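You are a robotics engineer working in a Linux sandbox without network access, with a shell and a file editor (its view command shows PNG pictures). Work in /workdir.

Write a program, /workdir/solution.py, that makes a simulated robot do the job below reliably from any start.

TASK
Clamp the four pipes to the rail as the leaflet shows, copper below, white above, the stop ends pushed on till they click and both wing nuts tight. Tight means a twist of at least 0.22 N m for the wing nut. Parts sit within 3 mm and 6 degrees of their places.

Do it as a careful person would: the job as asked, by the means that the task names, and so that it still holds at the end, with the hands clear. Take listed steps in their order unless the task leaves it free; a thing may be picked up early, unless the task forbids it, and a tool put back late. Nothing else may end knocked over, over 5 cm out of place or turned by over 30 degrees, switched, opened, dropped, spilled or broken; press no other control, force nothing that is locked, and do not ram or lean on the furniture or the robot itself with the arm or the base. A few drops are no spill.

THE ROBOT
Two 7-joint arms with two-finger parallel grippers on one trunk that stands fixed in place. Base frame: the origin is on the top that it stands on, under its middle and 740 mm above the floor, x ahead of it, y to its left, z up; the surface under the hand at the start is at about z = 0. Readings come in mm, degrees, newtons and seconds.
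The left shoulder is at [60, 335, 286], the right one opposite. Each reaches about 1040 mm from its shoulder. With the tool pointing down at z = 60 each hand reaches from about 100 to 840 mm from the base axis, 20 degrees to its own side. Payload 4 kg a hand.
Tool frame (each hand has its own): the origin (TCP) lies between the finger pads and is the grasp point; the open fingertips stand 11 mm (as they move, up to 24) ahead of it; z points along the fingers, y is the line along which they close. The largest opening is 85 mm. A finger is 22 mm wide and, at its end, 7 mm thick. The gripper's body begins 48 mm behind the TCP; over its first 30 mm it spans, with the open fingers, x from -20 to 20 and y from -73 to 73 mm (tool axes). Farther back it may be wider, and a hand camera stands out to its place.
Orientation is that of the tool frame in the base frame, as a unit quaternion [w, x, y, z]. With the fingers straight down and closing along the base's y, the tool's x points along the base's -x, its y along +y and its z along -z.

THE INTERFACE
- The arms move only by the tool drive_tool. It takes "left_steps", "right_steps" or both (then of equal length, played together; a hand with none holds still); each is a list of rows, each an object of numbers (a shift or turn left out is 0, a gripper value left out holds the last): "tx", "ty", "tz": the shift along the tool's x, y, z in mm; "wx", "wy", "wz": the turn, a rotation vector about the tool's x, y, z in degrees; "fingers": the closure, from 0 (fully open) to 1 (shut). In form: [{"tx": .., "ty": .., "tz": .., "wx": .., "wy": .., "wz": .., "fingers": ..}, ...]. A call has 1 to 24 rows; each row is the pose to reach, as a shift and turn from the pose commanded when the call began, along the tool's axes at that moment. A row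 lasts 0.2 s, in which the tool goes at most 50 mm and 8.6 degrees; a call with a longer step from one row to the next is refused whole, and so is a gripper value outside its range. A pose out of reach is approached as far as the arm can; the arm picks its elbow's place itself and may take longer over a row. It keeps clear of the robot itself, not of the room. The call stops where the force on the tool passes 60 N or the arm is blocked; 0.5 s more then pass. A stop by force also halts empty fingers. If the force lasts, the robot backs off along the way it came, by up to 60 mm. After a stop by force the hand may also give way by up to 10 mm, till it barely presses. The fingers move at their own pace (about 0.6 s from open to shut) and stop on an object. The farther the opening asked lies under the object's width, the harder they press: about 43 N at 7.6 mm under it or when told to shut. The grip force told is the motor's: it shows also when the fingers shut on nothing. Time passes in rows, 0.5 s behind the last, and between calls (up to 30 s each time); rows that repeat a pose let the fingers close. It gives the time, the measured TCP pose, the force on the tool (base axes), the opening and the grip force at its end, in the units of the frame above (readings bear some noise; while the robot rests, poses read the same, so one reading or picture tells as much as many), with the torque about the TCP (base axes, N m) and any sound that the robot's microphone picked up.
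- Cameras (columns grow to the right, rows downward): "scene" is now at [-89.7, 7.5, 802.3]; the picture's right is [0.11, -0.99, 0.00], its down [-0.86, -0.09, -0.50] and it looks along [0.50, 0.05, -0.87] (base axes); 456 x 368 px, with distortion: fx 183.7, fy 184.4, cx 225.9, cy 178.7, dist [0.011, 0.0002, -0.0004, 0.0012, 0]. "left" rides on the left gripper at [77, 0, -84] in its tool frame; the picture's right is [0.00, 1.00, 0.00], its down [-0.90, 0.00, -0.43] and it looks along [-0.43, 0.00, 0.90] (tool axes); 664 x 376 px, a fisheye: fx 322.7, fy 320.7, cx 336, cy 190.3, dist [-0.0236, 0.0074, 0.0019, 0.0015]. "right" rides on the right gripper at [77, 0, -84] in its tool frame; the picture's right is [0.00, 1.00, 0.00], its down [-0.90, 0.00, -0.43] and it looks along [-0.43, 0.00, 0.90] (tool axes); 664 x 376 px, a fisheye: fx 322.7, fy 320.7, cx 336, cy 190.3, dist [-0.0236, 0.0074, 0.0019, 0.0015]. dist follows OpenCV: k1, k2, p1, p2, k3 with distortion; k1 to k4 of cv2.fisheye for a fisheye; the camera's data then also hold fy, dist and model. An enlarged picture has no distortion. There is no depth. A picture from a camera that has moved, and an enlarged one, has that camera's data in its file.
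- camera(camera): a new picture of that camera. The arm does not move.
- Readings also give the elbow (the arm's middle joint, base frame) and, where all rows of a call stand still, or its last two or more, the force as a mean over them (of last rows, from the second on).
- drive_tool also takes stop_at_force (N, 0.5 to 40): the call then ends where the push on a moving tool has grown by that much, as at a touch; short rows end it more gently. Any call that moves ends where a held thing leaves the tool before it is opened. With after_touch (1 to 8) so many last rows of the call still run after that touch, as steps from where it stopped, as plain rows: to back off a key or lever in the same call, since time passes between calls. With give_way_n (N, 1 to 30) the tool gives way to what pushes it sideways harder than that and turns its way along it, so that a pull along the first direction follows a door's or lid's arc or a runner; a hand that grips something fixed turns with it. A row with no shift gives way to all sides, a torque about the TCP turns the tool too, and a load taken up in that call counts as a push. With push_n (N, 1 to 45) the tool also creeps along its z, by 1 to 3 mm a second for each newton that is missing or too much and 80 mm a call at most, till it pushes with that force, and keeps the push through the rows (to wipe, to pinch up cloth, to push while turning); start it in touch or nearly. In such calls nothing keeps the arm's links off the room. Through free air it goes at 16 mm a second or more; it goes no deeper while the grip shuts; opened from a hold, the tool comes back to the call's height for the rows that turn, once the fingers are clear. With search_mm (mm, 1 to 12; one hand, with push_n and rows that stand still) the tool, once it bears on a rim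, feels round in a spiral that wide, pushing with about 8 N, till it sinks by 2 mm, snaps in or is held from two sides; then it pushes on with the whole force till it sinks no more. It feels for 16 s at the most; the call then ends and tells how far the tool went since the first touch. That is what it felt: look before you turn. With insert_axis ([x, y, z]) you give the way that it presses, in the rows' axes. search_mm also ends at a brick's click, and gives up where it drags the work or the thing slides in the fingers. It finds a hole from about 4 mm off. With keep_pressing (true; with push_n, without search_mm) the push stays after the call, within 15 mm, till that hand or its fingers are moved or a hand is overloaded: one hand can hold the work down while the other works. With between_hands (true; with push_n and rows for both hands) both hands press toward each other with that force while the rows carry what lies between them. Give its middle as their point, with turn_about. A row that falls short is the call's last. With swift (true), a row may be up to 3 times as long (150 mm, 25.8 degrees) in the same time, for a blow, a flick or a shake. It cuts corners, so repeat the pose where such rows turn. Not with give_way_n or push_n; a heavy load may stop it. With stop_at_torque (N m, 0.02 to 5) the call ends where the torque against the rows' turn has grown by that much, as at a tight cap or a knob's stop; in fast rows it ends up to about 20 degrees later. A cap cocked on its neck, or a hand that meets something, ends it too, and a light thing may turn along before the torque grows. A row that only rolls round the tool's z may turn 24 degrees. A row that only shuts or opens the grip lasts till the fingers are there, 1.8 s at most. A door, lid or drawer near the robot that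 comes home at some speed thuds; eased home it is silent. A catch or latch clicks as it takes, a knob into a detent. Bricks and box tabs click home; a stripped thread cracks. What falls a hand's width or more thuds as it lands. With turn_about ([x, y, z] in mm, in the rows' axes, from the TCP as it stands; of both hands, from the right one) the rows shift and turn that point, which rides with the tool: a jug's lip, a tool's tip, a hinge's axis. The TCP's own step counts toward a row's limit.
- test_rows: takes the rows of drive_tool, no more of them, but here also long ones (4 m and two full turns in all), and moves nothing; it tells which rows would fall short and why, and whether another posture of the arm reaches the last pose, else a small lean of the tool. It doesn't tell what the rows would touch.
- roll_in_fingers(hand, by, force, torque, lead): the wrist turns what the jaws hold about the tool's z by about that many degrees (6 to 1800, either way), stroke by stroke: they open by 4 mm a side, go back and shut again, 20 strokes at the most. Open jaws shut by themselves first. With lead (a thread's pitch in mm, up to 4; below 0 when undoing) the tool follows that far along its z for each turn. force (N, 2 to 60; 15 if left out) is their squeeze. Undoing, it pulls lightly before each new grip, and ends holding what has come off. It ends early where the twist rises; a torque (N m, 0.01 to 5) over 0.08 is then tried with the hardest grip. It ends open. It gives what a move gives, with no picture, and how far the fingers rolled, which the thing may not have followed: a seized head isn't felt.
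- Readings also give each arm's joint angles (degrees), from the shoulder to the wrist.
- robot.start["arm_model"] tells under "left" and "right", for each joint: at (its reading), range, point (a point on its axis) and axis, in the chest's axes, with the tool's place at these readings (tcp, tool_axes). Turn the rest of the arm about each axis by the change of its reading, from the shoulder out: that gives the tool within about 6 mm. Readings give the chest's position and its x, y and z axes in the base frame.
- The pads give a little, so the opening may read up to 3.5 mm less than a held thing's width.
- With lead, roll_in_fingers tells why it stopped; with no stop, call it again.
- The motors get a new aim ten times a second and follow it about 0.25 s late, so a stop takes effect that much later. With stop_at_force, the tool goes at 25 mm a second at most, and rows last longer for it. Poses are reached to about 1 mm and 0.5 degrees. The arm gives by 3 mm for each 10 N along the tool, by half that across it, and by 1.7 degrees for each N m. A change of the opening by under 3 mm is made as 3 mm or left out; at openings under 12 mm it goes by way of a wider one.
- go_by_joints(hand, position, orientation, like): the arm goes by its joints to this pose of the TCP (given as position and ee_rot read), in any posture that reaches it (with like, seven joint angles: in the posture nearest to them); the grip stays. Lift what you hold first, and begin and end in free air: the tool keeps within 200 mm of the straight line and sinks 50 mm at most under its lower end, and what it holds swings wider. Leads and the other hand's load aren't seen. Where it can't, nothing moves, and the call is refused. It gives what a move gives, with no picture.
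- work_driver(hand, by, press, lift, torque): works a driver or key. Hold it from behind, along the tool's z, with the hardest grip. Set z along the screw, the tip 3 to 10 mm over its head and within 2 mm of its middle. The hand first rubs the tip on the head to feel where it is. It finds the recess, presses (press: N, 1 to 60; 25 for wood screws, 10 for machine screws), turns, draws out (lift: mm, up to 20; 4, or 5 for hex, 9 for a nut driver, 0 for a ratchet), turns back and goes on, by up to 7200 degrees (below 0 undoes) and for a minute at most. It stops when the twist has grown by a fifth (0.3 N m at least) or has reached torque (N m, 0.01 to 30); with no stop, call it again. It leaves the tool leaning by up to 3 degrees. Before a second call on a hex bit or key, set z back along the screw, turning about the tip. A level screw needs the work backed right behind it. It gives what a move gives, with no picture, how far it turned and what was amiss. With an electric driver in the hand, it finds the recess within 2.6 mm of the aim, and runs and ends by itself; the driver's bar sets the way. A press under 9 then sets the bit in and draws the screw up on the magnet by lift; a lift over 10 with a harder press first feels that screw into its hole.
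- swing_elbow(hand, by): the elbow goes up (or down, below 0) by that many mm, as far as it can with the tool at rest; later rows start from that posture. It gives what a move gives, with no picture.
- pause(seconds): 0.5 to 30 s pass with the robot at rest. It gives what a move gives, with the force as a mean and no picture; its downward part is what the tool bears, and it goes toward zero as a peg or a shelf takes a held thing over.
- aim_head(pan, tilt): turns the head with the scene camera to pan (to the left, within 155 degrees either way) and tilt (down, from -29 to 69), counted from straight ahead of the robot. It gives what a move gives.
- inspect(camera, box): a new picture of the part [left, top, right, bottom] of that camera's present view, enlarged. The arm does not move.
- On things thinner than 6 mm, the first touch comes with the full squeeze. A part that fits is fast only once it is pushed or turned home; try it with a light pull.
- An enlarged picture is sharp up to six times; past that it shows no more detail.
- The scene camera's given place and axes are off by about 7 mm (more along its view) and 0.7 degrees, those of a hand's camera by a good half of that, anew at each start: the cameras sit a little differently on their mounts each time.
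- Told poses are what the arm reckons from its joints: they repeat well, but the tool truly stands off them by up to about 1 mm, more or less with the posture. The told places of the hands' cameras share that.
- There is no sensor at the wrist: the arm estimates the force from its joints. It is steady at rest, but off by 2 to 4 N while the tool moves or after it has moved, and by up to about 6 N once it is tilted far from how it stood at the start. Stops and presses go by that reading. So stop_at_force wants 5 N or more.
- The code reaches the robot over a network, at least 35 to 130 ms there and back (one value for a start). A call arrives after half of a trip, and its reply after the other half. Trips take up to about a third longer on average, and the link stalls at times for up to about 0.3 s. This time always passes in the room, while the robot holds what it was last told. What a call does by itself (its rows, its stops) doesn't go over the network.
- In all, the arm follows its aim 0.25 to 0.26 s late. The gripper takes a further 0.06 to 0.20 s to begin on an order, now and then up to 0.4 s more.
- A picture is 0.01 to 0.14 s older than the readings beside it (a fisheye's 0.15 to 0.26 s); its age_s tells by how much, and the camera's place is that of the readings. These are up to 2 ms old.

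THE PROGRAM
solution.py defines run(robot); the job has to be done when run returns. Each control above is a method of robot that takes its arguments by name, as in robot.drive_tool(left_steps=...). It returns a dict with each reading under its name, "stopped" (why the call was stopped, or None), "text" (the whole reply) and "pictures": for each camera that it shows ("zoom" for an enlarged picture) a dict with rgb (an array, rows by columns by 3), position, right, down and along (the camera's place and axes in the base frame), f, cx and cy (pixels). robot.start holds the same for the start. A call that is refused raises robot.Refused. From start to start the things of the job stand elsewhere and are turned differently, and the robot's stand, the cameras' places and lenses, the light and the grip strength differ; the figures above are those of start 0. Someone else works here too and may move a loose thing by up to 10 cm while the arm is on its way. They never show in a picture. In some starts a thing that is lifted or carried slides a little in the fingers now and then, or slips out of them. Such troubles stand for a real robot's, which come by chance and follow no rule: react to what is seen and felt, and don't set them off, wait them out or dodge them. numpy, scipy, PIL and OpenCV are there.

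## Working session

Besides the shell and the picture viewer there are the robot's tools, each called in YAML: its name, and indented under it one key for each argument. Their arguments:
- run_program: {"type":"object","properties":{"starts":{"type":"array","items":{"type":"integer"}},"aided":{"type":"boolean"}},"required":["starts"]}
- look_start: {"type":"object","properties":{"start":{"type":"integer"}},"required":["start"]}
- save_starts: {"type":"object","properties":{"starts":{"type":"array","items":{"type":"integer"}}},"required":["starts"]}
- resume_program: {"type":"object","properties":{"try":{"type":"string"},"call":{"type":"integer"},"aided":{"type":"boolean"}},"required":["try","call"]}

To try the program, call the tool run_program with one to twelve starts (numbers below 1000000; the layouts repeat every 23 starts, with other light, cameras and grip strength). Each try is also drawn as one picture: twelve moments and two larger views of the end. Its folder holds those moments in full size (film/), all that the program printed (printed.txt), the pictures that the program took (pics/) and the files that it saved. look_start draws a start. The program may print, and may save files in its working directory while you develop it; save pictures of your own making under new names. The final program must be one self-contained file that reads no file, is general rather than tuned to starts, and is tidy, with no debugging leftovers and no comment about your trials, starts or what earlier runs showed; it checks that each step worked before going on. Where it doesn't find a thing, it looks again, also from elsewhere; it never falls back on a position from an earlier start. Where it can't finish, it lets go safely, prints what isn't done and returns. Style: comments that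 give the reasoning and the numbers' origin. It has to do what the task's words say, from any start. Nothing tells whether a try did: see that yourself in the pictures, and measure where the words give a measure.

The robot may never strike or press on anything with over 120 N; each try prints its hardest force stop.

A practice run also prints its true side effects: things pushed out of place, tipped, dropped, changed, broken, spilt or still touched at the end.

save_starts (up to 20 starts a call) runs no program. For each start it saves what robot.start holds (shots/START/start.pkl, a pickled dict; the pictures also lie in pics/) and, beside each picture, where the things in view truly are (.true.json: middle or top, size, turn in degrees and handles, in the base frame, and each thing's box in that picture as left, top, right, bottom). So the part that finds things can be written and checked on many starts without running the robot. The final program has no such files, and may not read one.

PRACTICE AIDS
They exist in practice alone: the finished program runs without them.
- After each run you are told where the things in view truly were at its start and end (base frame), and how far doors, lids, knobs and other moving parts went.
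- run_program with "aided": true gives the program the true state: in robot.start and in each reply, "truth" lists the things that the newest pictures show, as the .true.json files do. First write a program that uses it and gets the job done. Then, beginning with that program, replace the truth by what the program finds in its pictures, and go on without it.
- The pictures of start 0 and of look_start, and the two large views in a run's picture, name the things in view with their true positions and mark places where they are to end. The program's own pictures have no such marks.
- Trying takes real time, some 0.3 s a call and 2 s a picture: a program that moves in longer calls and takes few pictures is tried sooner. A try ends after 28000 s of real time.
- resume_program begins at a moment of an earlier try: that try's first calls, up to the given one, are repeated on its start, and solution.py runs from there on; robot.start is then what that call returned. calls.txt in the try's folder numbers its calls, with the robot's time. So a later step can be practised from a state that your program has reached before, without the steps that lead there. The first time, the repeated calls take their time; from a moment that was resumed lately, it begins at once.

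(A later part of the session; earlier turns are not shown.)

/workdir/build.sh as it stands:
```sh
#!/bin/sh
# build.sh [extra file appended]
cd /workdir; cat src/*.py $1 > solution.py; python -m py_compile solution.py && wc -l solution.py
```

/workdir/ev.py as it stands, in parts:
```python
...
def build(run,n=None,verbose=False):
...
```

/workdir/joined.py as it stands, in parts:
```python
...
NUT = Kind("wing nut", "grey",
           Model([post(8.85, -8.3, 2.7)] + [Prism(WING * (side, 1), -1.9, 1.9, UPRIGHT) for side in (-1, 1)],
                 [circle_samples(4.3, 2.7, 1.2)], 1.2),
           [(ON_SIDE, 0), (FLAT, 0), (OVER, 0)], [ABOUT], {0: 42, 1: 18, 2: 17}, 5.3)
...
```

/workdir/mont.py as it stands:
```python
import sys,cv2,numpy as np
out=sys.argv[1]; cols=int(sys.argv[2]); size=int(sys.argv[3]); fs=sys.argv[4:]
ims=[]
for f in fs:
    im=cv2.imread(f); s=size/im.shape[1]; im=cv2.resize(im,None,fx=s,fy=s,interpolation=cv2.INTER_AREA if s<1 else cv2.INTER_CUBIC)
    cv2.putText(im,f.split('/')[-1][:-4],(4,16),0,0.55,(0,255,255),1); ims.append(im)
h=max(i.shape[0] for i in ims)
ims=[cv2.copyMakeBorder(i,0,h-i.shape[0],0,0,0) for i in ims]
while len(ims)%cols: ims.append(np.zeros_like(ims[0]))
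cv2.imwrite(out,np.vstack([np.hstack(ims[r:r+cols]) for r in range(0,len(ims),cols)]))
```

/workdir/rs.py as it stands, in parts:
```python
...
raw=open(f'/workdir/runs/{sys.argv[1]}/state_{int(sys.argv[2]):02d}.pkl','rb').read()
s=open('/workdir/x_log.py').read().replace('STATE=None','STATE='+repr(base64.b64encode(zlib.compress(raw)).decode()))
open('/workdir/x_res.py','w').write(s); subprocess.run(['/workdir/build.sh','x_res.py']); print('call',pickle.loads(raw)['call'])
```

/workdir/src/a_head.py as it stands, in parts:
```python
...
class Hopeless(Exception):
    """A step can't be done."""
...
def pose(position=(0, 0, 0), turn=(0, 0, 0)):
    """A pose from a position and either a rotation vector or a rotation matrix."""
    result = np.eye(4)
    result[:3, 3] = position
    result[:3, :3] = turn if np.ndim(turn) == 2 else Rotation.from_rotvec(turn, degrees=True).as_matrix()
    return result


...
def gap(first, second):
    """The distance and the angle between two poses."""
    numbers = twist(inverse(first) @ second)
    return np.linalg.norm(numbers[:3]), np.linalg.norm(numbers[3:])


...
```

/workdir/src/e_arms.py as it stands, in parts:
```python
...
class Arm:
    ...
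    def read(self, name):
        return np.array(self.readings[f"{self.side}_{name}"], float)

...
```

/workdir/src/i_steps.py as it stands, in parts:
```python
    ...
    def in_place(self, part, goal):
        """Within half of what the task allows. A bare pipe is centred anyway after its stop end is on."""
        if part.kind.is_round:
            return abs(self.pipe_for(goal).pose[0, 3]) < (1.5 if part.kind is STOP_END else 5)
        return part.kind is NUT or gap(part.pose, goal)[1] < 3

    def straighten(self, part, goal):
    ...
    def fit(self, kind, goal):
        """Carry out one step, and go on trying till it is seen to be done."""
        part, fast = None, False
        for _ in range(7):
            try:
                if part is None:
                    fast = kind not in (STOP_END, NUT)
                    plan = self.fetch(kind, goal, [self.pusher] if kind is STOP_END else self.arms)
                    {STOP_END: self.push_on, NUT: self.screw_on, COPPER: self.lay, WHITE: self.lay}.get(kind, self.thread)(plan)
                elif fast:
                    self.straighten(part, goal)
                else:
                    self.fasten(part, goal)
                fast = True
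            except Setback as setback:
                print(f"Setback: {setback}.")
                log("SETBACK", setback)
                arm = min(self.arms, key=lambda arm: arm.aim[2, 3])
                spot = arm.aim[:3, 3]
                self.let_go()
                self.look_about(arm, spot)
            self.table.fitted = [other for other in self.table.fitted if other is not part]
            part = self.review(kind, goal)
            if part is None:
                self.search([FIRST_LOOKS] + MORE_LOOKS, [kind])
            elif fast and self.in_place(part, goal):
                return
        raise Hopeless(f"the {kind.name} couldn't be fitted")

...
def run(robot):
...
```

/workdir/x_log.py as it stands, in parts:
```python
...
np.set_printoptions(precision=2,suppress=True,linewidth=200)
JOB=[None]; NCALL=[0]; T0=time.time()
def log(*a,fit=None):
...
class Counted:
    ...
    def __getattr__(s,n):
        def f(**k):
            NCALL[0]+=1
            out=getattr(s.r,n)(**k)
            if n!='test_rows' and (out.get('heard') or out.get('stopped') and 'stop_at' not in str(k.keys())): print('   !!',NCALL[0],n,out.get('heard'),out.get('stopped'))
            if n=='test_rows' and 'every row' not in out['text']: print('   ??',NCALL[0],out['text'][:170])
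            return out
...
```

```bash
cd /workdir; head -26 runs/032_start0/printed.txt | cut -c1-160; ls runs/032_start0/film; python mont.py /tmp/m.png 3 520 runs/032_start0/fit_0969.jpg runs/032_start0/fit_0986.jpg runs/032_start0/fit_1081.jpg
```

```text
SAVED 16 call 841 cpu 1 wall 623
[847 1363s] examine wing nut 0.95 [-1.16  0.   -3.55  0.    0.35 -0.  ]
[847 1363s] pick left wing nut 6.28 [466.81 184.73  25.04] [-142.19   45.  ] 62 False
[852 1371s]   short 0.66 [0.5 1.5 1.8]
[854 1374s] set down 3.46 [475.  140.    8.3] [-90. -45.]
[857 1380s] in hand wing nut 0.99 [-1.5   0.14  0.62 -0.   -0.32  0.  ] 42
[859 1385s]   short -0.38 [3.9 2.2 2.7]
[865 1394s] examine wing nut 0.98 [ -0.79   0.13   0.     0.     0.   179.65]
[865 1394s] pick left wing nut 2.35 [475.79 139.87  27.18] [-180.35    0.  ] 38 True
[869 1401s]   short 0.52 [1.7 1.8 1.3]
[875 1409s] in hand wing nut 0.97 [-0.6   0.1   0.92  0.   -0.36 -0.  ] 18
[880 1418s]   touch [0. 0.] 0.95 144.9 [1.7 0.9 0.7]
[883 1425s]   pull 144.0 144.0 [-2.7  2.4 -3.9] [-0.13  0.11  0.02]
[889 1436s]   stroke 0.0 60.7 6.95 6.52 17 [-2.5  2.3  0.5] [-0.41  0.04  0.03]
[895 1448s]   stroke 0.0 66.9 6.35 5.9 17 [-3.5  2.9  0.9] [-0.21  0.09  0.28]
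[901 1459s]   stroke 0.0 67.4 6.35 5.28 17 [-4.1  3.3  0.9] [-0.33 -0.15  0.14]
[907 1469s]   stroke 0.0 67.7 5.25 4.65 17 [-3.3  2.6  1.2] [-0.26  0.08  0.04]
[913 1480s]   stroke 0.0 67.6 4.45 4.03 17 [-4.1  2.9  1.7] [-0.28  0.09  0.18]
[919 1491s]   stroke 0.0 67.8 3.75 3.4 17 [-3.   0.7  1. ] [-0.05 -0.02  0.32]
[925 1502s]   stroke 0.0 68.2 3.45 2.78 17 [-0.5  2.1  1.7] [-0.37 -0.01  0.11]
[931 1512s]   stroke 0.0 67.9 2.85 2.15 16 [-3.9  2.1  1. ] [-0.18  0.07  0.17]
[937 1523s]   stroke 0.0 68.3 2.05 1.53 17 [-4.5  2.4  1.2] [-0.05 -0.04  0.19]
[943 1536s]   stroke 0.0 24.7 1.55 0.9 17 [-3.8  2.   1. ] [-0.08 -0.09  0.14]
[948 1546s]   stroke 111.6 125.4 1.95 0.68 17 [1.6 1.  2.3] [-0.21  0.13  0.22]
[949 1547s]      107.6 [-0.34 -0.09  0.65]
[955 1555s] review wing nut 0.62 0.85 [-0.16  0.23  0.07  0.    0.   -1.76]
00_736s.png
01_816s.png
02_860s.png
03_956s.png
04_1007s.png
05_1118s.png
06_1179s.png
07_1308s.png
08_1380s.png
09_1533s.png
10_1614s.png
11_1786s.png
```

View /tmp/m.png

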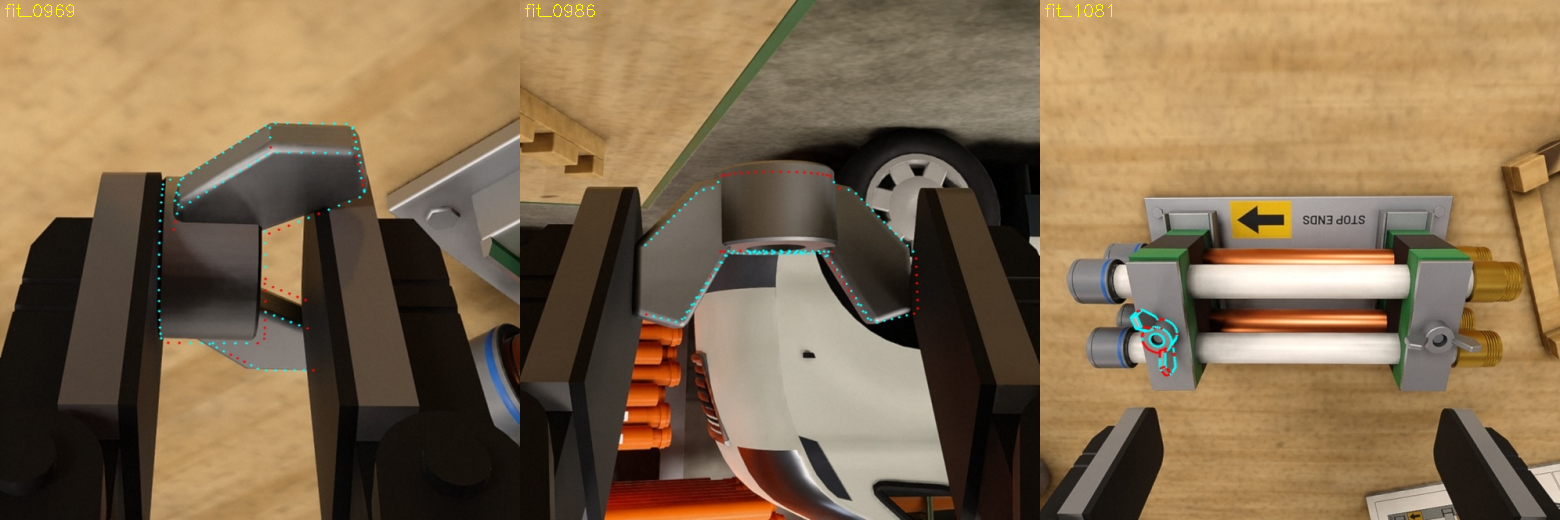

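```bash
cd /workdir; python - <<'E'
s=open('src/i_steps.py').read()
s=s.replace('''        return part.kind is NUT or gap(part.pose, goal)[1] < 3
''','''        return part.pose[2, 3] < goal[2, 3] + 2.5 if part.kind is NUT else gap(part.pose, goal)[1] < 3
''')
s=s.replace("                elif fast:\n","                elif fast and kind is not NUT:\n")
open('src/i_steps.py','w').write(s)
s=open('x_log.py').read()
s=s.replace("            if n!='test_rows' and (","            if out.get('time_s',0)>s.start['time_s']+LIMIT: raise Hopeless('TEST TIME LIMIT')\n            if n!='test_rows' and (")
s=s.replace("JOB=[None];","LIMIT=2300; JOB=[None];")
open('x_log.py','w').write(s)
E
./build.sh x_log.py
```

```text
1988 solution.py
```

run_program:
  starts: [1,2,3]

```text
start 1: the program ran to its end; ended at 1554 s after 928 calls; force stops 0; side effects: none; picture: runs/033_start1/film.png
truly, at the start (base frame, mm): green clamp half middle [285.0, 78.0, 10.0], turned -74.0 degrees; black middle clamp middle [211.0, -157.0, 22.0], turned 112.0 degrees; green clamp half middle [164.0, 93.0, 10.0], turned 121.0 degrees; clamp cover plate middle [296.0, 264.0, 16.0], turned 138.0 degrees; green clamp half middle [355.0, 185.0, 10.0], turned 145.0 degrees; black middle clamp middle [-34.0, 225.0, 22.0], turned -61.0 degrees; green clamp half middle [133.0, 227.0, 10.0], turned 116.0 degrees; clamp cover plate middle [245.0, 310.0, 16.0], turned 138.0 degrees; copper pipe length middle [642.0, -230.0, 25.0], turned 146.0 degrees; copper pipe length middle [691.0, -263.0, 25.0], turned 146.0 degrees; white pipe length middle [741.0, -297.0, 25.0], turned 146.0 degrees; white pipe length middle [790.0, -331.0, 25.0], turned 146.0 degrees; wing nut middle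 [619.0, -93.0, 9.0], turned -104.0 degrees; wing nut middle [388.0, 128.0, 9.0], turned -19.0 degrees; pipe stop end middle [495.0, -226.0, 14.0], turned -176.0 degrees; pipe stop end middle [520.0, 40.0, 14.0], turned -95.0 degrees
truly, at the end (base frame, mm): green clamp half middle [477.0, -138.0, 32.0], turned -45.0 degrees; black middle clamp middle [477.0, -138.0, 64.0], turned 135.0 degrees; green clamp half middle [476.0, -138.0, 96.0], turned -46.0 degrees; clamp cover plate middle [478.0, -138.0, 108.0], turned 134.0 degrees; green clamp half middle [357.0, -18.0, 32.0], turned 135.0 degrees; black middle clamp middle [357.0, -18.0, 64.0], turned 135.0 degrees; green clamp half middle [358.0, -18.0, 96.0], turned 136.0 degrees; clamp cover plate middle [358.0, -17.0, 108.0], turned 135.0 degrees; copper pipe length middle [435.0, -60.0, 42.0], turned 45.0 degrees; copper pipe length middle [399.0, -95.0, 42.0], turned 45.0 degrees; white pipe length middle [434.0, -60.0, 86.0], turned 45.0 degrees; white pipe length middle [399.0, -95.0, 86.0], turned 45.0 degrees; wing nut middle [357.0, -18.0, 121.0], turned 45.0 degrees; wing nut middle [477.0, -138.0, 121.0], turned -160.0 degrees; pipe stop end middle [341.0, 34.0, 86.0], turned -136.0 degrees; pipe stop end middle [342.0, 33.0, 42.0], turned 44.0 degrees
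.   140.     8.82] [90.  0.]
[764 1252s] in hand wing nut 0.91 [ 0.92 -0.33 -1.4  -0.    1.82  0.  ] 16
[766 1258s]   short 0.27 [-0.1  2.4  1.2]
[772 1269s] examine wing nut 0.43 [  5.04  -0.     1.4    0.   -17.09  -0.  ]
[782 1290s] examine wing nut 0.48 [  9.25  -0.     2.52  -0.   -20.47   0.  ]
[791 1306s] examine wing nut 0.43 [  9.47   0.     2.61  -0.   -17.41   0.  ]
[800 1322s] examine wing nut 0.43 [ 1.03 -0.    0.88  0.    4.07  0.  ]
[815 1351s] examine wing nut 0.84 [-6.38  0.    4.79 -0.   46.65  0.  ]
[815 1351s] pick right wing nut 6.28 [423.27 137.25  24.89] [ 0.14 45.  ] 62 False
[820 1365s]   short -0.49 [1.  1.2 0.3]
[822 1368s] set down 2.2 [440.  140.    8.3] [-30. -45.]
[825 1375s] in hand wing nut 0.54 [-2.18 -0.32  2.01  0.    4.71 -0.  ] 41
[827 1381s]   short -1.7 [1.2 1.4 2.2]
[833 1390s] examine wing nut 0.95 [  0.21   0.74   0.    -0.    -0.   -20.11]
[833 1390s] pick right wing nut 2.13 [440.53 139.45  27.18] [-140.11    0.  ] 38 True
[837 1397s]   short -0.18 [1.1 1.9 1.7]
[842 1402s] in hand wing nut 0.96 [ 0.42 -0.56 -0.56  0.   -0.68  0.  ] 18
[846 1410s]   touch [0. 0.] -0.99 144.2 [1.4 0.5 2.6]
[849 1416s]   pull 143.0 143.0 [ 1.5  1.9 -4.1] [-0.32  0.18 -0.22]
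[855 1426s]   stroke 0.0 83.7 5.01 5.25 18 [ 0.1 -1.3  0.1] [-0.26  0.15 -0.25]
[860 1436s]   stroke 0.0 95.2 4.41 4.68 18 [ 1.  -0.9  0.3] [-0.3   0.33 -0.15]
[866 1447s]   stroke 0.0 97.5 3.51 4.07 18 [ 0.2 -0.7  1.6] [-0.5   0.08 -0.16]
[872 1457s]   stroke 0.0 99.6 2.81 3.46 18 [ 1.9 -1.5  0.1] [-0.41  0.33 -0.12]
[878 1467s]   stroke 0.0 99.9 2.61 2.83 18 [-0.6 -1.1  1. ] [-0.25 -0.07 -0.18]
[884 1477s]   stroke 0.0 100.5 1.41 2.21 18 [-0.3 -1.3 -0.6] [-0.29 -0.23 -0.1 ]
[890 1487s]   stroke 0.0 100.7 0.91 1.58 18 [ 0.4 -1.6  1.8] [-0.31 -0.08 -0.14]
[896 1500s]   stroke 0.0 43.4 0.21 0.96 18 [1.1 2.2 1.7] [-0.37  0.15 -0.23]
[902 1512s]   stroke 0.0 33.9 -0.29 0.37 18 [ 1.2  0.8 -0.4] [-0.23  0.22 -0.32]
[908 1525s]   stroke 0.0 27.0 -0.79 -0.24 18 [-0.5 -1.7  1.6] [-0.25 -0.02 -0.21]
[913 1535s]   stroke 97.13 114.5 -0.79 -0.52 17 [ 1.   3.3 -0.9] [-0.52  0.2  -0.32]
[914 1536s]      93.13 [-0.4   0.17  0.33]
[915 1537s]      89.13 [-0.39  0.16  0.27]
[916 1538s]      85.13 [-0.37  0.2   0.31]
[917 1539s]      81.13 [-0.19  0.11  0.38]
[918 1540s]      77.13 [-0.32 -0.04  0.41]
[919 1541s]      73.13 [-0.52  0.46  0.45]
[920 1542s]      69.13 [-0.55  0.51  0.66]
[926 1549s] review wing nut 0.71 0.96 [ 0.6  -0.41  0.13  0.    0.   -0.1 ]
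[928 1554s] DONE

start 2: the program ran to its end; ended at 2301 s after 1347 calls; force stops 0; side effects: none; picture: runs/033_start2/film.png
truly, at the start (base frame, mm): green clamp half middle [162.0, -9.0, 10.0], turned 128.0 degrees; black middle clamp middle [235.0, -81.0, 22.0], turned -169.0 degrees; green clamp half middle [128.0, 52.0, 10.0], turned 127.0 degrees; clamp cover plate middle [279.0, 124.0, 16.0], turned 109.0 degrees; green clamp half middle [306.0, 24.0, 10.0], turned 159.0 degrees; black middle clamp middle [495.0, 77.0, 22.0], turned 9.0 degrees; green clamp half middle [100.0, 170.0, 10.0], turned 122.0 degrees; clamp cover plate middle [257.0, 188.0, 16.0], turned 109.0 degrees; copper pipe length middle [643.0, -301.0, 25.0], turned 147.0 degrees; copper pipe length middle [693.0, -335.0, 25.0], turned 147.0 degrees; white pipe length middle [743.0, -368.0, 25.0], turned 147.0 degrees; white pipe length middle [793.0, -401.0, 25.0], turned 147.0 degrees; wing nut middle [315.0, -201.0, 9.0], turned -51.0 degrees; wing nut middle [197.0, 236.0, 9.0], turned -93.0 degrees; pipe stop end middle [548.0, -250.0, 14.0], turned 134.0 degrees; pipe stop end middle [757.0, -155.0, 14.0], turned 8.0 degrees
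truly, at the end (base frame, mm): green clamp half middle [358.0, -88.0, 32.0], turned 135.0 degrees; black middle clamp middle [358.0, -88.0, 64.0], turned 135.0 degrees; green clamp half middle [358.0, -88.0, 96.0], turned 135.0 degrees; clamp cover plate middle [478.0, -209.0, 108.0], turned 135.0 degrees; green clamp half middle [478.0, -208.0, 32.0], turned 135.0 degrees; black middle clamp middle [477.0, -208.0, 64.0], turned -45.0 degrees; green clamp half middle [477.0, -208.0, 96.0], turned -45.0 degrees; clamp cover plate middle [358.0, -88.0, 108.0], turned 135.0 degrees; copper pipe length middle [435.0, -130.0, 42.0], turned 45.0 degrees; copper pipe length middle [400.0, -165.0, 42.0], turned 45.0 degrees; white pipe length middle [400.0, -166.0, 86.0], turned 45.0 degrees; white pipe length middle [435.0, -130.0, 86.0], turned 45.0 degrees; wing nut middle [513.0, 37.0, 9.0], turned 179.0 degrees; wing nut middle [402.0, 137.0, 9.0], turned -89.0 degrees; pipe stop end middle [306.0, -72.0, 86.0], turned -142.0 degrees; pipe stop end middle [341.0, -36.0, 86.0], turned -136.0 degrees
 -0.21  0.   17.22  0.  ]
[1289 2199s] examine wing nut 0.45 [ 3.07 -0.   -2.02  0.    4.9   0.  ]
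Setback: no wing nut could be got ready.
[1292 2201s] SETBACK no wing nut could be got ready
[1302 2213s] review wing nut 0.16 0.82 [-0.3  -0.36  0.06 -0.    0.   -0.51]
[1305 2217s] examine wing nut 0.39 [ 0.48  0.   -1.92  0.   -0.34  0.  ]
[1314 2235s] examine wing nut 0.41 [ -1.36  -0.     0.12   0.   -17.45  -0.  ]
[1325 2258s] examine wing nut 0.51 [ 0.28 -0.    1.02  0.   -9.03  0.  ]
[1333 2271s] examine wing nut 0.47 [ 0.07 -0.    1.35  0.   16.73  0.  ]
Traceback (most recent call last):
  File "solution.py", line 1985, in run
    try: job.fit(kind,goal)
         ~~~~~~~^^^^^^^^^^^
  File "solution.py", line 1856, in fit
    plan = self.fetch(kind, goal, [self.pusher] if kind is STOP_END else self.arms)
  File "solution.py", line 1495, in fetch
    plan = self.planner.choose(self.candidates(kind), goal, fitters)
                               ~~~~~~~~~~~~~~~^^^^^^
  File "solution.py", line 1454, in candidates
    self.search([FIRST_LOOKS] + MORE_LOOKS, [kind])
    ~~~~~~~~~~~^^^^^^^^^^^^^^^^^^^^^^^^^^^^^^^^^^^^
  File "solution.py", line 1427, in search
    for arm, picture in self.tour(looks):
                        ~~~~~~~~~^^^^^^^
  File "solution.py", line 1392, in tour
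    self.travel(arm, tool_pose((x, arm.sign * y, z), arm.sign * yaw, pitch))
    ~~~~~~~~~~~^^^^^^^^^^^^^^^^^^^^^^^^^^^^^^^^^^^^^^^^^^^^^^^^^^^^^^^^^^^^^
  File "solution.py", line 1364, in travel
    self.park(self.other(arm))
    ~~~~~~~~~^^^^^^^^^^^^^^^^^
  File "solution.py", line 1383, in park
    self.travel(arm, tool_pose(place, arm.bearing(place) + 180 + roll), alone=False)
    ~~~~~~~~~~~^^^^^^^^^^^^^^^^^^^^^^^^^^^^^^^^^^^^^^^^^^^^^^^^^^^^^^^^^^^^^^^^^^^^^
  File "solution.py", line 1369, in travel
    arm.move(self.route(arm, goal, then, opening), opening)
    ~~~~~~~~^^^^^^^^^^^^^^^^^^^^^^^^^^^^^^^^^^^^^^^^^^^^^^^
  File "solution.py", line 952, in move
    reply = self.drive(path, opening)
  File "solution.py", line 923, in drive
    reply = self.call("drive_tool", **{f"{self.side}_steps": rows}, **options)
  File "solution.py", line 884, in call
    reply = getattr(self.robot, control)(**arguments)
  File "solution.py", line 1952, in f
    if out.get('time_s',0)>s.start['time_s']+LIMIT: raise Hopeless('TEST TIME LIMIT')
                                                    ^^^^^^^^^^^^^^^^^^^^^^^^^^^^^^^^^
<run_path>.Hopeless: TEST TIME LIMIT
SETBACK TEST TIME LIMIT

start 3: the program ran to its end; ended at 919 s after 565 calls; force stops 0; side effects: none; picture: runs/033_start3/film.png
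truly, at the start (base frame, mm): green clamp half middle [228.0, 73.0, 10.0], turned -108.0 degrees; black middle clamp middle [144.0, -6.0, 22.0], turned -15.0 degrees; green clamp half middle [128.0, 100.0, 10.0], turned 130.0 degrees; clamp cover plate middle [70.0, 184.0, 16.0], turned 139.0 degrees; green clamp half middle [130.0, 241.0, 10.0], turned 51.0 degrees; black middle clamp middle [-141.0, 0.0, 22.0], turned -157.0 degrees; green clamp half middle [-64.0, 106.0, 10.0], turned 121.0 degrees; clamp cover plate middle [18.0, 228.0, 16.0], turned 139.0 degrees; copper pipe length middle [491.0, -287.0, 25.0], turned 126.0 degrees; copper pipe length middle [527.0, -335.0, 25.0], turned 126.0 degrees; white pipe length middle [562.0, -384.0, 25.0], turned 126.0 degrees; white pipe length middle [597.0, -432.0, 25.0], turned 126.0 degrees; wing nut middle [48.0, -115.0, 9.0], turned -174.0 degrees; wing nut middle [489.0, -131.0, 9.0], turned -117.0 degrees; pipe stop end middle [589.0, -141.0, 14.0], turned -130.0 degrees; pipe stop end middle [335.0, -311.0, 14.0], turned 22.0 degrees
truly, at the end (base frame, mm): green clamp half middle [337.0, -209.0, 32.0], turned -45.0 degrees; black middle clamp middle [144.0, -9.0, 22.0], turned -15.0 degrees; green clamp half middle [128.0, 100.0, 10.0], turned 130.0 degrees; clamp cover plate middle [70.0, 184.0, 16.0], turned 139.0 degrees; green clamp half middle [216.0, -88.0, 32.0], turned 135.0 degrees; black middle clamp middle [-141.0, 0.0, 22.0], turned -157.0 degrees; green clamp half middle [-64.0, 106.0, 10.0], turned 121.0 degrees; clamp cover plate middle [18.0, 228.0, 16.0], turned 139.0 degrees; copper pipe length middle [293.0, -130.0, 42.0], turned 45.0 degrees; copper pipe length middle [258.0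, -166.0, 42.0], turned 45.0 degrees; white pipe length middle [562.0, -384.0, 25.0], turned 126.0 degrees; white pipe length middle [597.0, -432.0, 25.0], turned 126.0 degrees; wing nut middle [48.0, -115.0, 9.0], turned -174.0 degrees; wing nut middle [489.0, -131.0, 9.0], turned -117.0 degrees; pipe stop end middle [589.0, -141.0, 14.0], turned -130.0 degrees; pipe stop end middle [335.0, -311.0, 14.0], turned 22.0 degrees
50 True
[439 725s]   short 0.37 [ 0.1 -0.6  0.8]
[444 730s] in hand stop end 0.82 [-0.43  0.36  0.91 -0.    0.23 -0.  ] 29
[450 740s] in hand stop end 0.81 [-0.63  0.36  0.83 -0.    0.02 -0.  ] 29
Setback: something is in the stop end's way.
[453 744s] SETBACK something is in the stop end's way
[456 748s] set down 0.85 [370.  35.  15.] [-210.      0.26]
[461 754s] in hand stop end 0.81 [-0.69  0.34  0.92 -0.    0.14 -0.  ] 29
[463 760s]   short 0.11 [-1.1 -0.6 -0.3]
[475 778s] review stop end 0.27 0.21 [-25.22  -1.22  -0.    -0.    -0.     0.13]
[475 778s] review copper pipe 0.85 0.64 [-0.16 -0.39  0.   -0.   -0.   -0.08]
[480 788s] examine stop end 0.87 [ 0.25 -0.11 -0.   -0.    0.    0.34]
[480 788s] pick left stop end 3.15 [369.84  35.22  27.93] [-209.66    0.  ] 50 True
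[484 794s]   short 0.48 [-0.3 -1.7  1.5]
[489 800s] in hand stop end 0.79 [-0.67  0.36  1.15 -0.    0.03 -0.  ] 29
[496 812s] in hand stop end 0.77 [-0.74  0.33  1.04 -0.    0.18 -0.  ] 29
Setback: something is in the stop end's way.
[499 816s] SETBACK something is in the stop end's way
[502 820s] set down 0.86 [370.  35.  15.] [-210.      0.21]
[507 826s] in hand stop end 0.82 [-0.69  0.32  0.95 -0.    0.25 -0.  ] 29
[509 831s]   short 0.2 [-1.6  1.4  1.5]
[520 848s] review stop end 0.2 0.19 [-25.2   -1.29  -0.     0.    -0.     0.12]
[520 848s] review copper pipe 0.86 0.6 [-0.05 -0.26  0.   -0.   -0.   -0.06]
[525 858s] examine stop end 0.88 [ 0.3   0.24 -0.    0.    0.    0.  ]
[525 858s] pick left stop end 3.15 [369.62  34.94  27.93] [-210.    0.] 50 True
[529 865s]   short -0.03 [-1.9 -0.8  0. ]
[534 870s] in hand stop end 0.83 [-0.56  0.37  0.7  -0.    0.09 -0.  ] 29
[540 880s] in hand stop end 0.81 [-0.54  0.34  0.74 -0.    0.13 -0.  ] 29
Setback: something is in the stop end's way.
[543 885s] SETBACK something is in the stop end's way
[546 889s] set down 0.86 [370.  35.  15.] [-210.      0.21]
[551 895s] in hand stop end 0.81 [-0.68  0.34  0.93 -0.    0.16 -0.  ] 29
[553 900s]   short 0.33 [-2.7 -0.3  2.3]
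[565 919s] review stop end 0.25 0.23 [-22.97  -0.5   -0.     0.     0.    -0.08]
[565 919s] review copper pipe 0.85 0.64 [-0.23 -0.14  0.   -0.   -0.   -0.07]
Traceback (most recent call last):
  File "solution.py", line 1985, in run
    try: job.fit(kind,goal)
         ~~~~~~~^^^^^^^^^^^
  File "solution.py", line 1876, in fit
    raise Hopeless(f"the {kind.name} couldn't be fitted")
<run_path>.Hopeless: the stop end couldn't be fitted
SETBACK the stop end couldn't be fitted
```

```bash
cd /workdir; for s in 1 2 3; do echo == $s; grep -E "SAVED|SETBACK|!!|\?\?" runs/033_start$s/printed.txt | cut -c1-150 | awk '/^SAVED/{printf "S%s@%s/%s ",$2,$4,$8; next}{print}' | head -40; ls -l --time-style=full-iso runs/033_start$s/printed.txt runs/033_start$s/state_00.pkl | cut -c30-; done
```

```text
== 1
S0@83/181 S1@103/224 S2@124/263 S3@151/312 S4@170/343    !! 225 drive_tool snap None
S5@237/470    !! 287 drive_tool snap None
S6@299/578 S7@324/620 S8@346/671 S9@368/707 S10@387/740    !! 440 drive_tool snap None
S11@452/876    !! 505 drive_tool snap None
S12@517/1013 S13@540/1063    ?? 541 right hand would fall short: row 11 (row 11: the arm would meet the robot's body; short by 73.0 mm and 0.0 degrees; another posture of the a
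   ?? 542 right hand would fall short: row 9, 10, 11, 12 (row 9: the arm would meet the other arm; short by 13.0 mm and 1.0 degrees; another posture o
   ?? 543 right hand would fall short: row 13, 14 (row 13: the arm would meet the other arm; short by 3.0 mm and 0.0 degrees; another posture of the a
   ?? 544 right hand would fall short: row 13, 14, 15, 16 (row 13: the arm would meet the other arm; short by 13.0 mm and 1.0 degrees; another posture
   ?? 545 right hand would fall short: row 15, 16 (row 15: the arm would meet the other arm; short by 4.0 mm and 0.0 degrees; another posture of the a
   ?? 546 right hand would fall short: row 10, 11 (row 10: the arm would meet the robot's body; short by 4.0 mm and 0.0 degrees; no clear posture reac
   ?? 547 right hand would fall short: row 9, 10, 11, 12 (row 9: the arm would meet the other arm; short by 9.0 mm and 0.0 degrees; no clear posture r
   ?? 548 right hand would fall short: row 13, 14 (row 13: the arm would meet the robot's body; short by 4.0 mm and 0.0 degrees; no clear posture reac
   ?? 549 right hand would fall short: row 13, 14, 15, 16 (row 13: the arm would meet the other arm; short by 9.0 mm and 0.0 degrees; no clear posture
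   ?? 550 right hand would fall short: row 11, 12, 13, 14 (row 11: the arm would meet the other arm; short by 12.0 mm and 1.0 degrees; no clear postur
   ?? 551 right hand would fall short: row 10, 11 (row 10: the arm would meet the robot's body; short by 4.0 mm and 2.0 degrees; no clear posture reac
   ?? 552 right hand would fall short: row 9, 10, 11, 12 (row 9: the arm would meet the other arm; short by 7.0 mm and 3.0 degrees; no clear posture r
   ?? 553 right hand would fall short: row 13, 14 (row 13: the arm would meet the robot's body; short by 4.0 mm and 1.0 degrees; no clear posture reac
   ?? 554 right hand would fall short: row 13, 14, 15, 16 (row 13: the arm would meet the other arm; short by 9.0 mm and 2.0 degrees; no clear posture
   ?? 555 right hand would fall short: row 11, 12, 13, 14 (row 11: the arm would meet the other arm; short by 9.0 mm and 3.0 degrees; no clear posture
   ?? 556 right hand would fall short: row 11 (row 11: the arm would meet the robot's body; short by 86.0 mm and 0.0 degrees; another posture of the a
   ?? 557 right hand would fall short: row 9, 11, 12 (row 9: the arm would meet the other arm; short by 13.0 mm and 5.0 degrees; another posture of th
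   ?? 558 right hand would fall short: row 14 (row 14: the arm would meet the robot's body; short by 98.0 mm and 0.0 degrees; another posture of the a
   ?? 559 right hand would fall short: row 16 (row 16: the arm would meet the robot's body; short by 98.0 mm and 0.0 degrees; another posture of the a
   ?? 560 right hand would fall short: row 13, 15, 16 (row 13: the arm would meet the other arm; short by 15.0 mm and 4.0 degrees; another posture of 
S14@580/1127 S15@601/1164 S16@622/1200 S17@751/1446 38 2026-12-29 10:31:14.441171414 +0000 runs/033_start1/printed.txt
69 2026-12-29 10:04:10.883647805 +0000 runs/033_start1/state_00.pkl
== 2
   ?? 43 left hand would fall short: row 7, 8, 9, 10, 11, 12, 13, 14, 15 (row 7: joint 6, 7 at its end (1 is at the shoulder); short by 45.0 mm and 20
   ?? 44 left hand would fall short: row 4, 5, 6, 7, 8, 9, 10, 11, 12 (row 4: joint 6, 7 at its end (1 is at the shoulder); short by 15.0 mm and 22.0 
   ?? 45 left hand would fall short: row 5, 6, 7, 8 (row 5: joint 6 at its end (1 is at the shoulder); short by 41.0 mm and 20.0 degrees; no clear pos
   ?? 46 left hand would fall short: row 4 (row 4: joint 4 at its end (1 is at the shoulder); short by 45.0 mm and 22.0 degrees; no clear posture reac
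   ?? 47 left hand would fall short: row 5, 6, 7, 8 (row 5: joint 4 at its end (1 is at the shoulder); short by 6.0 mm and 3.0 degrees; no clear postu
S0@91/185 S1@111/225 S2@131/263 S3@157/309 S4@177/344    !! 231 drive_tool snap None
S5@244/476    !! 296 drive_tool snap None
S6@309/602 S7@329/633 S8@349/669 S9@368/706 S10@440/839    !! 494 drive_tool snap None
S11@507/970    !! 558 drive_tool snap None
S12@571/1124 S13@593/1169 S14@613/1204 S15@635/1247 S16@658/1287 [1011 1686s] SETBACK no wing nut could be got ready
[1292 2201s] SETBACK no wing nut could be got ready
SETBACK TEST TIME LIMIT
83 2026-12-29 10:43:45.173005951 +0000 runs/033_start2/printed.txt
05 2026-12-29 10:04:14.397450716 +0000 runs/033_start2/state_00.pkl
== 3
S0@95/207 S1@117/256 S2@137/294 S3@156/327 S4@176/364    !! 227 drive_tool snap None
S5@240/489 [281 491s] SETBACK something is in the stop end's way
[324 554s] SETBACK something is in the stop end's way
[367 617s] SETBACK something is in the stop end's way
[410 681s] SETBACK something is in the stop end's way
[453 744s] SETBACK something is in the stop end's way
[499 816s] SETBACK something is in the stop end's way
[543 885s] SETBACK something is in the stop end's way
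SETBACK the stop end couldn't be fitted
50 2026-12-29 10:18:15.169990212 +0000 runs/033_start3/printed.txt
05 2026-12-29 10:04:36.171669538 +0000 runs/033_start3/state_00.pkl
```

```bash
cd /workdir; sed -n '/SAVED 4/,/SAVED 6/p' runs/033_start3/printed.txt | head -42 | cut -c1-170; echo; sed -n '/SAVED 9/,/SAVED 10/p' runs/033_start2/printed.txt | cut -c1-150;  sed -n '/SAVED 16/,$p' runs/033_start2/printed.txt | head -24 | cut -c1-150
```

```text
SAVED 4 call 176 cpu 69 wall 364
[179 324s] examine stop end 0.97 [  -0.      0.39    0.28 -178.2    -0.     -0.  ]
[179 324s] pick right stop end 6.77 [377.01 -57.91  26.  ] [-235.74   45.  ] 50 False
[183 331s]   short 0.0 [ 1.3 -0.7  0.2]
[185 334s] set down 2.61 [405.   -0.   14.8] [-240.  -45.]
[188 338s] in hand stop end 0.96 [-0.36 -0.24  0.47 -0.   -0.26  0.  ] 30
[190 343s]   short 0.24 [ 2.6 -1.2  1.8]
[198 357s] examine stop end 0.88 [-0.94  0.28  0.   -0.   -0.   -0.06]
[198 357s] pick left stop end 1.15 [405.72  -0.67  27.72] [-239.94    0.  ] 50 True
[202 364s]   short 0.38 [1.7 1.4 0.1]
[207 369s] in hand stop end 0.79 [-0.34  0.31  0.8  -0.    0.65 -0.  ] 30
[213 380s] in hand stop end 0.8 [-1.32  0.28  1.23 -0.   -0.95 -0.  ] 30
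[217 388s]   mouth [0. 0.] 0.67 [0.7 0.9 0.8]
[219 394s]   push -179.39 1.69 3.81 [-2.37 -0.21  0.1   0.    0.    0.  ] [ 0.55  0.14 -0.18  0.    0.    0.  ] None None
[220 395s]   push -178.76 5.08 5.72 [-2.87 -0.07  0.1  -0.04 -0.11  0.  ] [ 1.04  0.07 -0.24  0.    0.    0.  ] None None
[221 396s]   push -174.87 5.08 8.13 [ 0.03 -0.12  0.1  -0.02  0.26 -0.  ] [ 1.15 -0.07 -0.46  0.    0.    0.  ] None None
[222 397s]   push -172.61 7.98 9.33 [-2.44 -0.26  0.   -0.04 -0.11  0.  ] [ 0.41 -0.35 -0.66 -0.12  0.05 -0.14] None None
[223 398s]   push -171.97 10.81 10.25 [-3.08 -0.33 -0.1   0.08 -0.41  0.15] [ 0.72 -0.21 -0.5   0.    0.    0.  ] None None
[224 399s]   push -171.19 14.28 13.29 [-2.16 -0.04  0.    0.02 -0.26  0.26] [ 1.77 -0.28 -0.65  0.    0.    0.  ] None None
[225 400s]   push -170.56 17.17 16.61 [-3.22  0.17  0.    0.42 -0.17 -0.11] [ 1.91 -0.28 -0.67  0.08  0.22 -0.05] None None
[226 401s]   push -169.64 19.93 19.3 [-2.44 -0.11 -0.1   0.23 -0.34  0.15] [ 2.53 -0.49 -0.85  0.14  0.32  0.1 ] None None
   !! 227 drive_tool snap None
[227 402s]   push -164.76 17.46 23.46 [ 0.81 -0.09  0.3  -0.42  0.17  0.  ] [ 2.47 -0.42 -0.74  0.18  0.43  0.09] snap None
[240 422s] review stop end 0.8 0.84 [ 0.68 -0.79 -0.   -0.   -0.   -0.24]
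[240 422s] review copper pipe 0.8 0.59 [-0.18 -0.83 -0.    0.   -0.    0.07]
SAVED 5 call 240 cpu 75 wall 489
[243 427s] examine stop end 0.98 [ -0.    -1.11   0.19 -88.23   0.    -0.  ]
[243 427s] pick right stop end 6.77 [291.6    0.02  26.  ] [-194.89   45.  ] 50 False
[247 434s]   short 0.3 [ 3.6 -0.4 -0.7]
[249 437s] set down 3.59 [370.  35.  15.] [-240.  -45.]
[252 443s] in hand stop end 0.97 [-0.28 -0.39  0.82  0.   -0.09 -0.  ] 29
[254 448s]   short 0.26 [ 1.2  1.  -0.1]
[263 464s] examine stop end 0.88 [-0.86 -3.81 -0.   -0.    0.    0.33]
[263 464s] pick left stop end 3.14 [373.73  36.16  27.93] [-239.67    0.  ] 50 True
[267 471s]   short -0.23 [-0.6 -0.8  0.6]
[272 476s] in hand stop end 0.8 [-0.63  0.34 -0.01 -0.    0.35 -0.  ] 30
[278 487s] in hand stop end 0.8 [-0.29  0.28  0.53 -0.    0.24 -0.  ] 30
Setback: something is in the stop end's way.
[281 491s] SETBACK something is in the stop end's way
[284 495s] set down 0.82 [370.  35.  15.] [-210.      0.59]
[289 501s] in hand stop end 0.81 [-0.33  0.33  0.3  -0.   -0.12 -0.  ] 30
[291 506s]   short 0.17 [-0.7 -0.4  0.8]

SAVED 9 call 368 cpu 94 wall 706
[423 693s] examine white pipe 0.81 [-1.08 -0.22  0.    0.    0.   -0.01]
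[423 693s] pick right white pipe 0.97 [ 744.72 -368.99   38.19] [-123.66    0.  ] 42 True
[427 702s]   short -0.09 [ 0.8 -0.4 -1.4]
[432 709s] in hand white pipe 0.94 [ 0.   -0.21 -1.36  0.   -0.18 -0.  ] 22
[434 713s]   seat 0.24 [-0.7 -0.1 -0.3]
[440 721s] review white pipe 0.73 0.91 [-1.48 -0.6   0.    0.    0.   -0.18]
SAVED 10 call 440 cpu 137 wall 839
SAVED 16 call 658 cpu 163 wall 1287
[661 1061s] examine wing nut 0.9 [ 1.29  0.    0.   -0.    1.09 -0.  ]
[661 1061s] pick right wing nut 18.27 [200.95 235.38  24.18] [-183.8    0. ] 62 False
[665 1068s]   short 0.02 [ 0.4  0.8 -0.6]
[667 1072s] set down 4.44 [405.   140.     8.82] [-180.   -0.]
[670 1077s] in hand wing nut 0.96 [ 0.14 -0.19  0.1   0.   -0.91 -0.  ] 42
[672 1082s]   short 0.32 [ 0.6  0.2 -0.8]
[678 1091s] examine wing nut 0.41 [  3.95   0.    -1.04   0.   -16.84  -0.  ]
[686 1104s] examine wing nut 0.22 [  1.69   3.88   2.57  75.52  58.52 -58.52]
[692 1113s] examine wing nut 0.87 [ 2.85  0.   -0.02 -0.   -7.15  0.  ]
[692 1113s] pick left wing nut 18.27 [ 318.05 -199.78   24.18] [-142.16    0.  ] 62 False
[696 1120s]   short 0.22 [ 1.4 -2.1 -0.1]
[698 1123s] set down 5.47 [510.    35.     8.82] [90. -0.]
[702 1134s] in hand wing nut 0.91 [-0.08 -0.19  1.24 -0.   -1.11  0.  ] 42
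[704 1139s]   short 0.9 [-0.9 -0.9  0.4]
[710 1148s] examine wing nut 0.43 [-2.99 -0.    0.16  0.    7.74  0.  ]
[789 1293s] examine wing nut 0.49 [ 0.85  0.    0.22  0.   13.94 -0.  ]
[795 1301s] examine wing nut 0.29 [ 0.32 -0.06 -0.   -0.   -0.   -9.74]
[801 1308s] examine wing nut 0.42 [  2.71  -2.52  -0.     0.     0.   170.51]
[824 1353s] examine wing nut 0.28 [  9.26  -0.     3.16  -0.   -73.71   0.  ]
[831 1368s] examine wing nut 0.46 [ 2.65 -0.   -1.94  0.    7.66 -0.  ]
[840 1384s] examine wing nut 0.45 [ 2.94 -0.   -0.81  0.    5.22  0.  ]
[849 1400s] examine wing nut 0.46 [-1.06 -0.    0.09  0.   -7.2  -0.  ]
[926 1534s] examine wing nut 0.5 [ 1.78  0.    0.11  0.   13.2  -0.  ]
```

```bash
cd /workdir; ls runs/033_start2/fit_0[67]*.jpg | tr '\n' ' ' | sed 's#runs/033_start2/##g'; ls runs/033_start3/film runs/033_start3/pics | head -30 | tr '\n' ' '; python mont.py /tmp/m.png 4 390 runs/033_start1/fit_0{764,772,815,825}.jpg $(ls runs/033_start3/fit_02[6-9]*.jpg runs/033_start3/fit_030*.jpg | head -4)
```

```text
fit_0605.jpg fit_0613.jpg fit_0616.jpg fit_0626.jpg fit_0635.jpg fit_0639.jpg fit_0650.jpg fit_0658.jpg fit_0661.jpg fit_0670.jpg fit_0678.jpg fit_0686.jpg fit_0692.jpg fit_0702.jpg fit_0710.jpg fit_0789.jpg fit_0795.jpg runs/033_start3/film: 00_0s.png 01_38s.png 02_62s.png 03_123s.png 04_174s.png 05_217s.png 06_309s.png 07_384s.png 08_529s.png 09_725s.png 10_807s.png 11_919s.png  runs/033_start3/pics: 000_left.json 000_left.png 000_right.json 000_right.png 000_scene.json 000_scene.png 009_left.json 009_left.png 012_left.json 012_left.png 016_left.json 016_left.png 022_right.json 022_right.png 025_right.json 
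```

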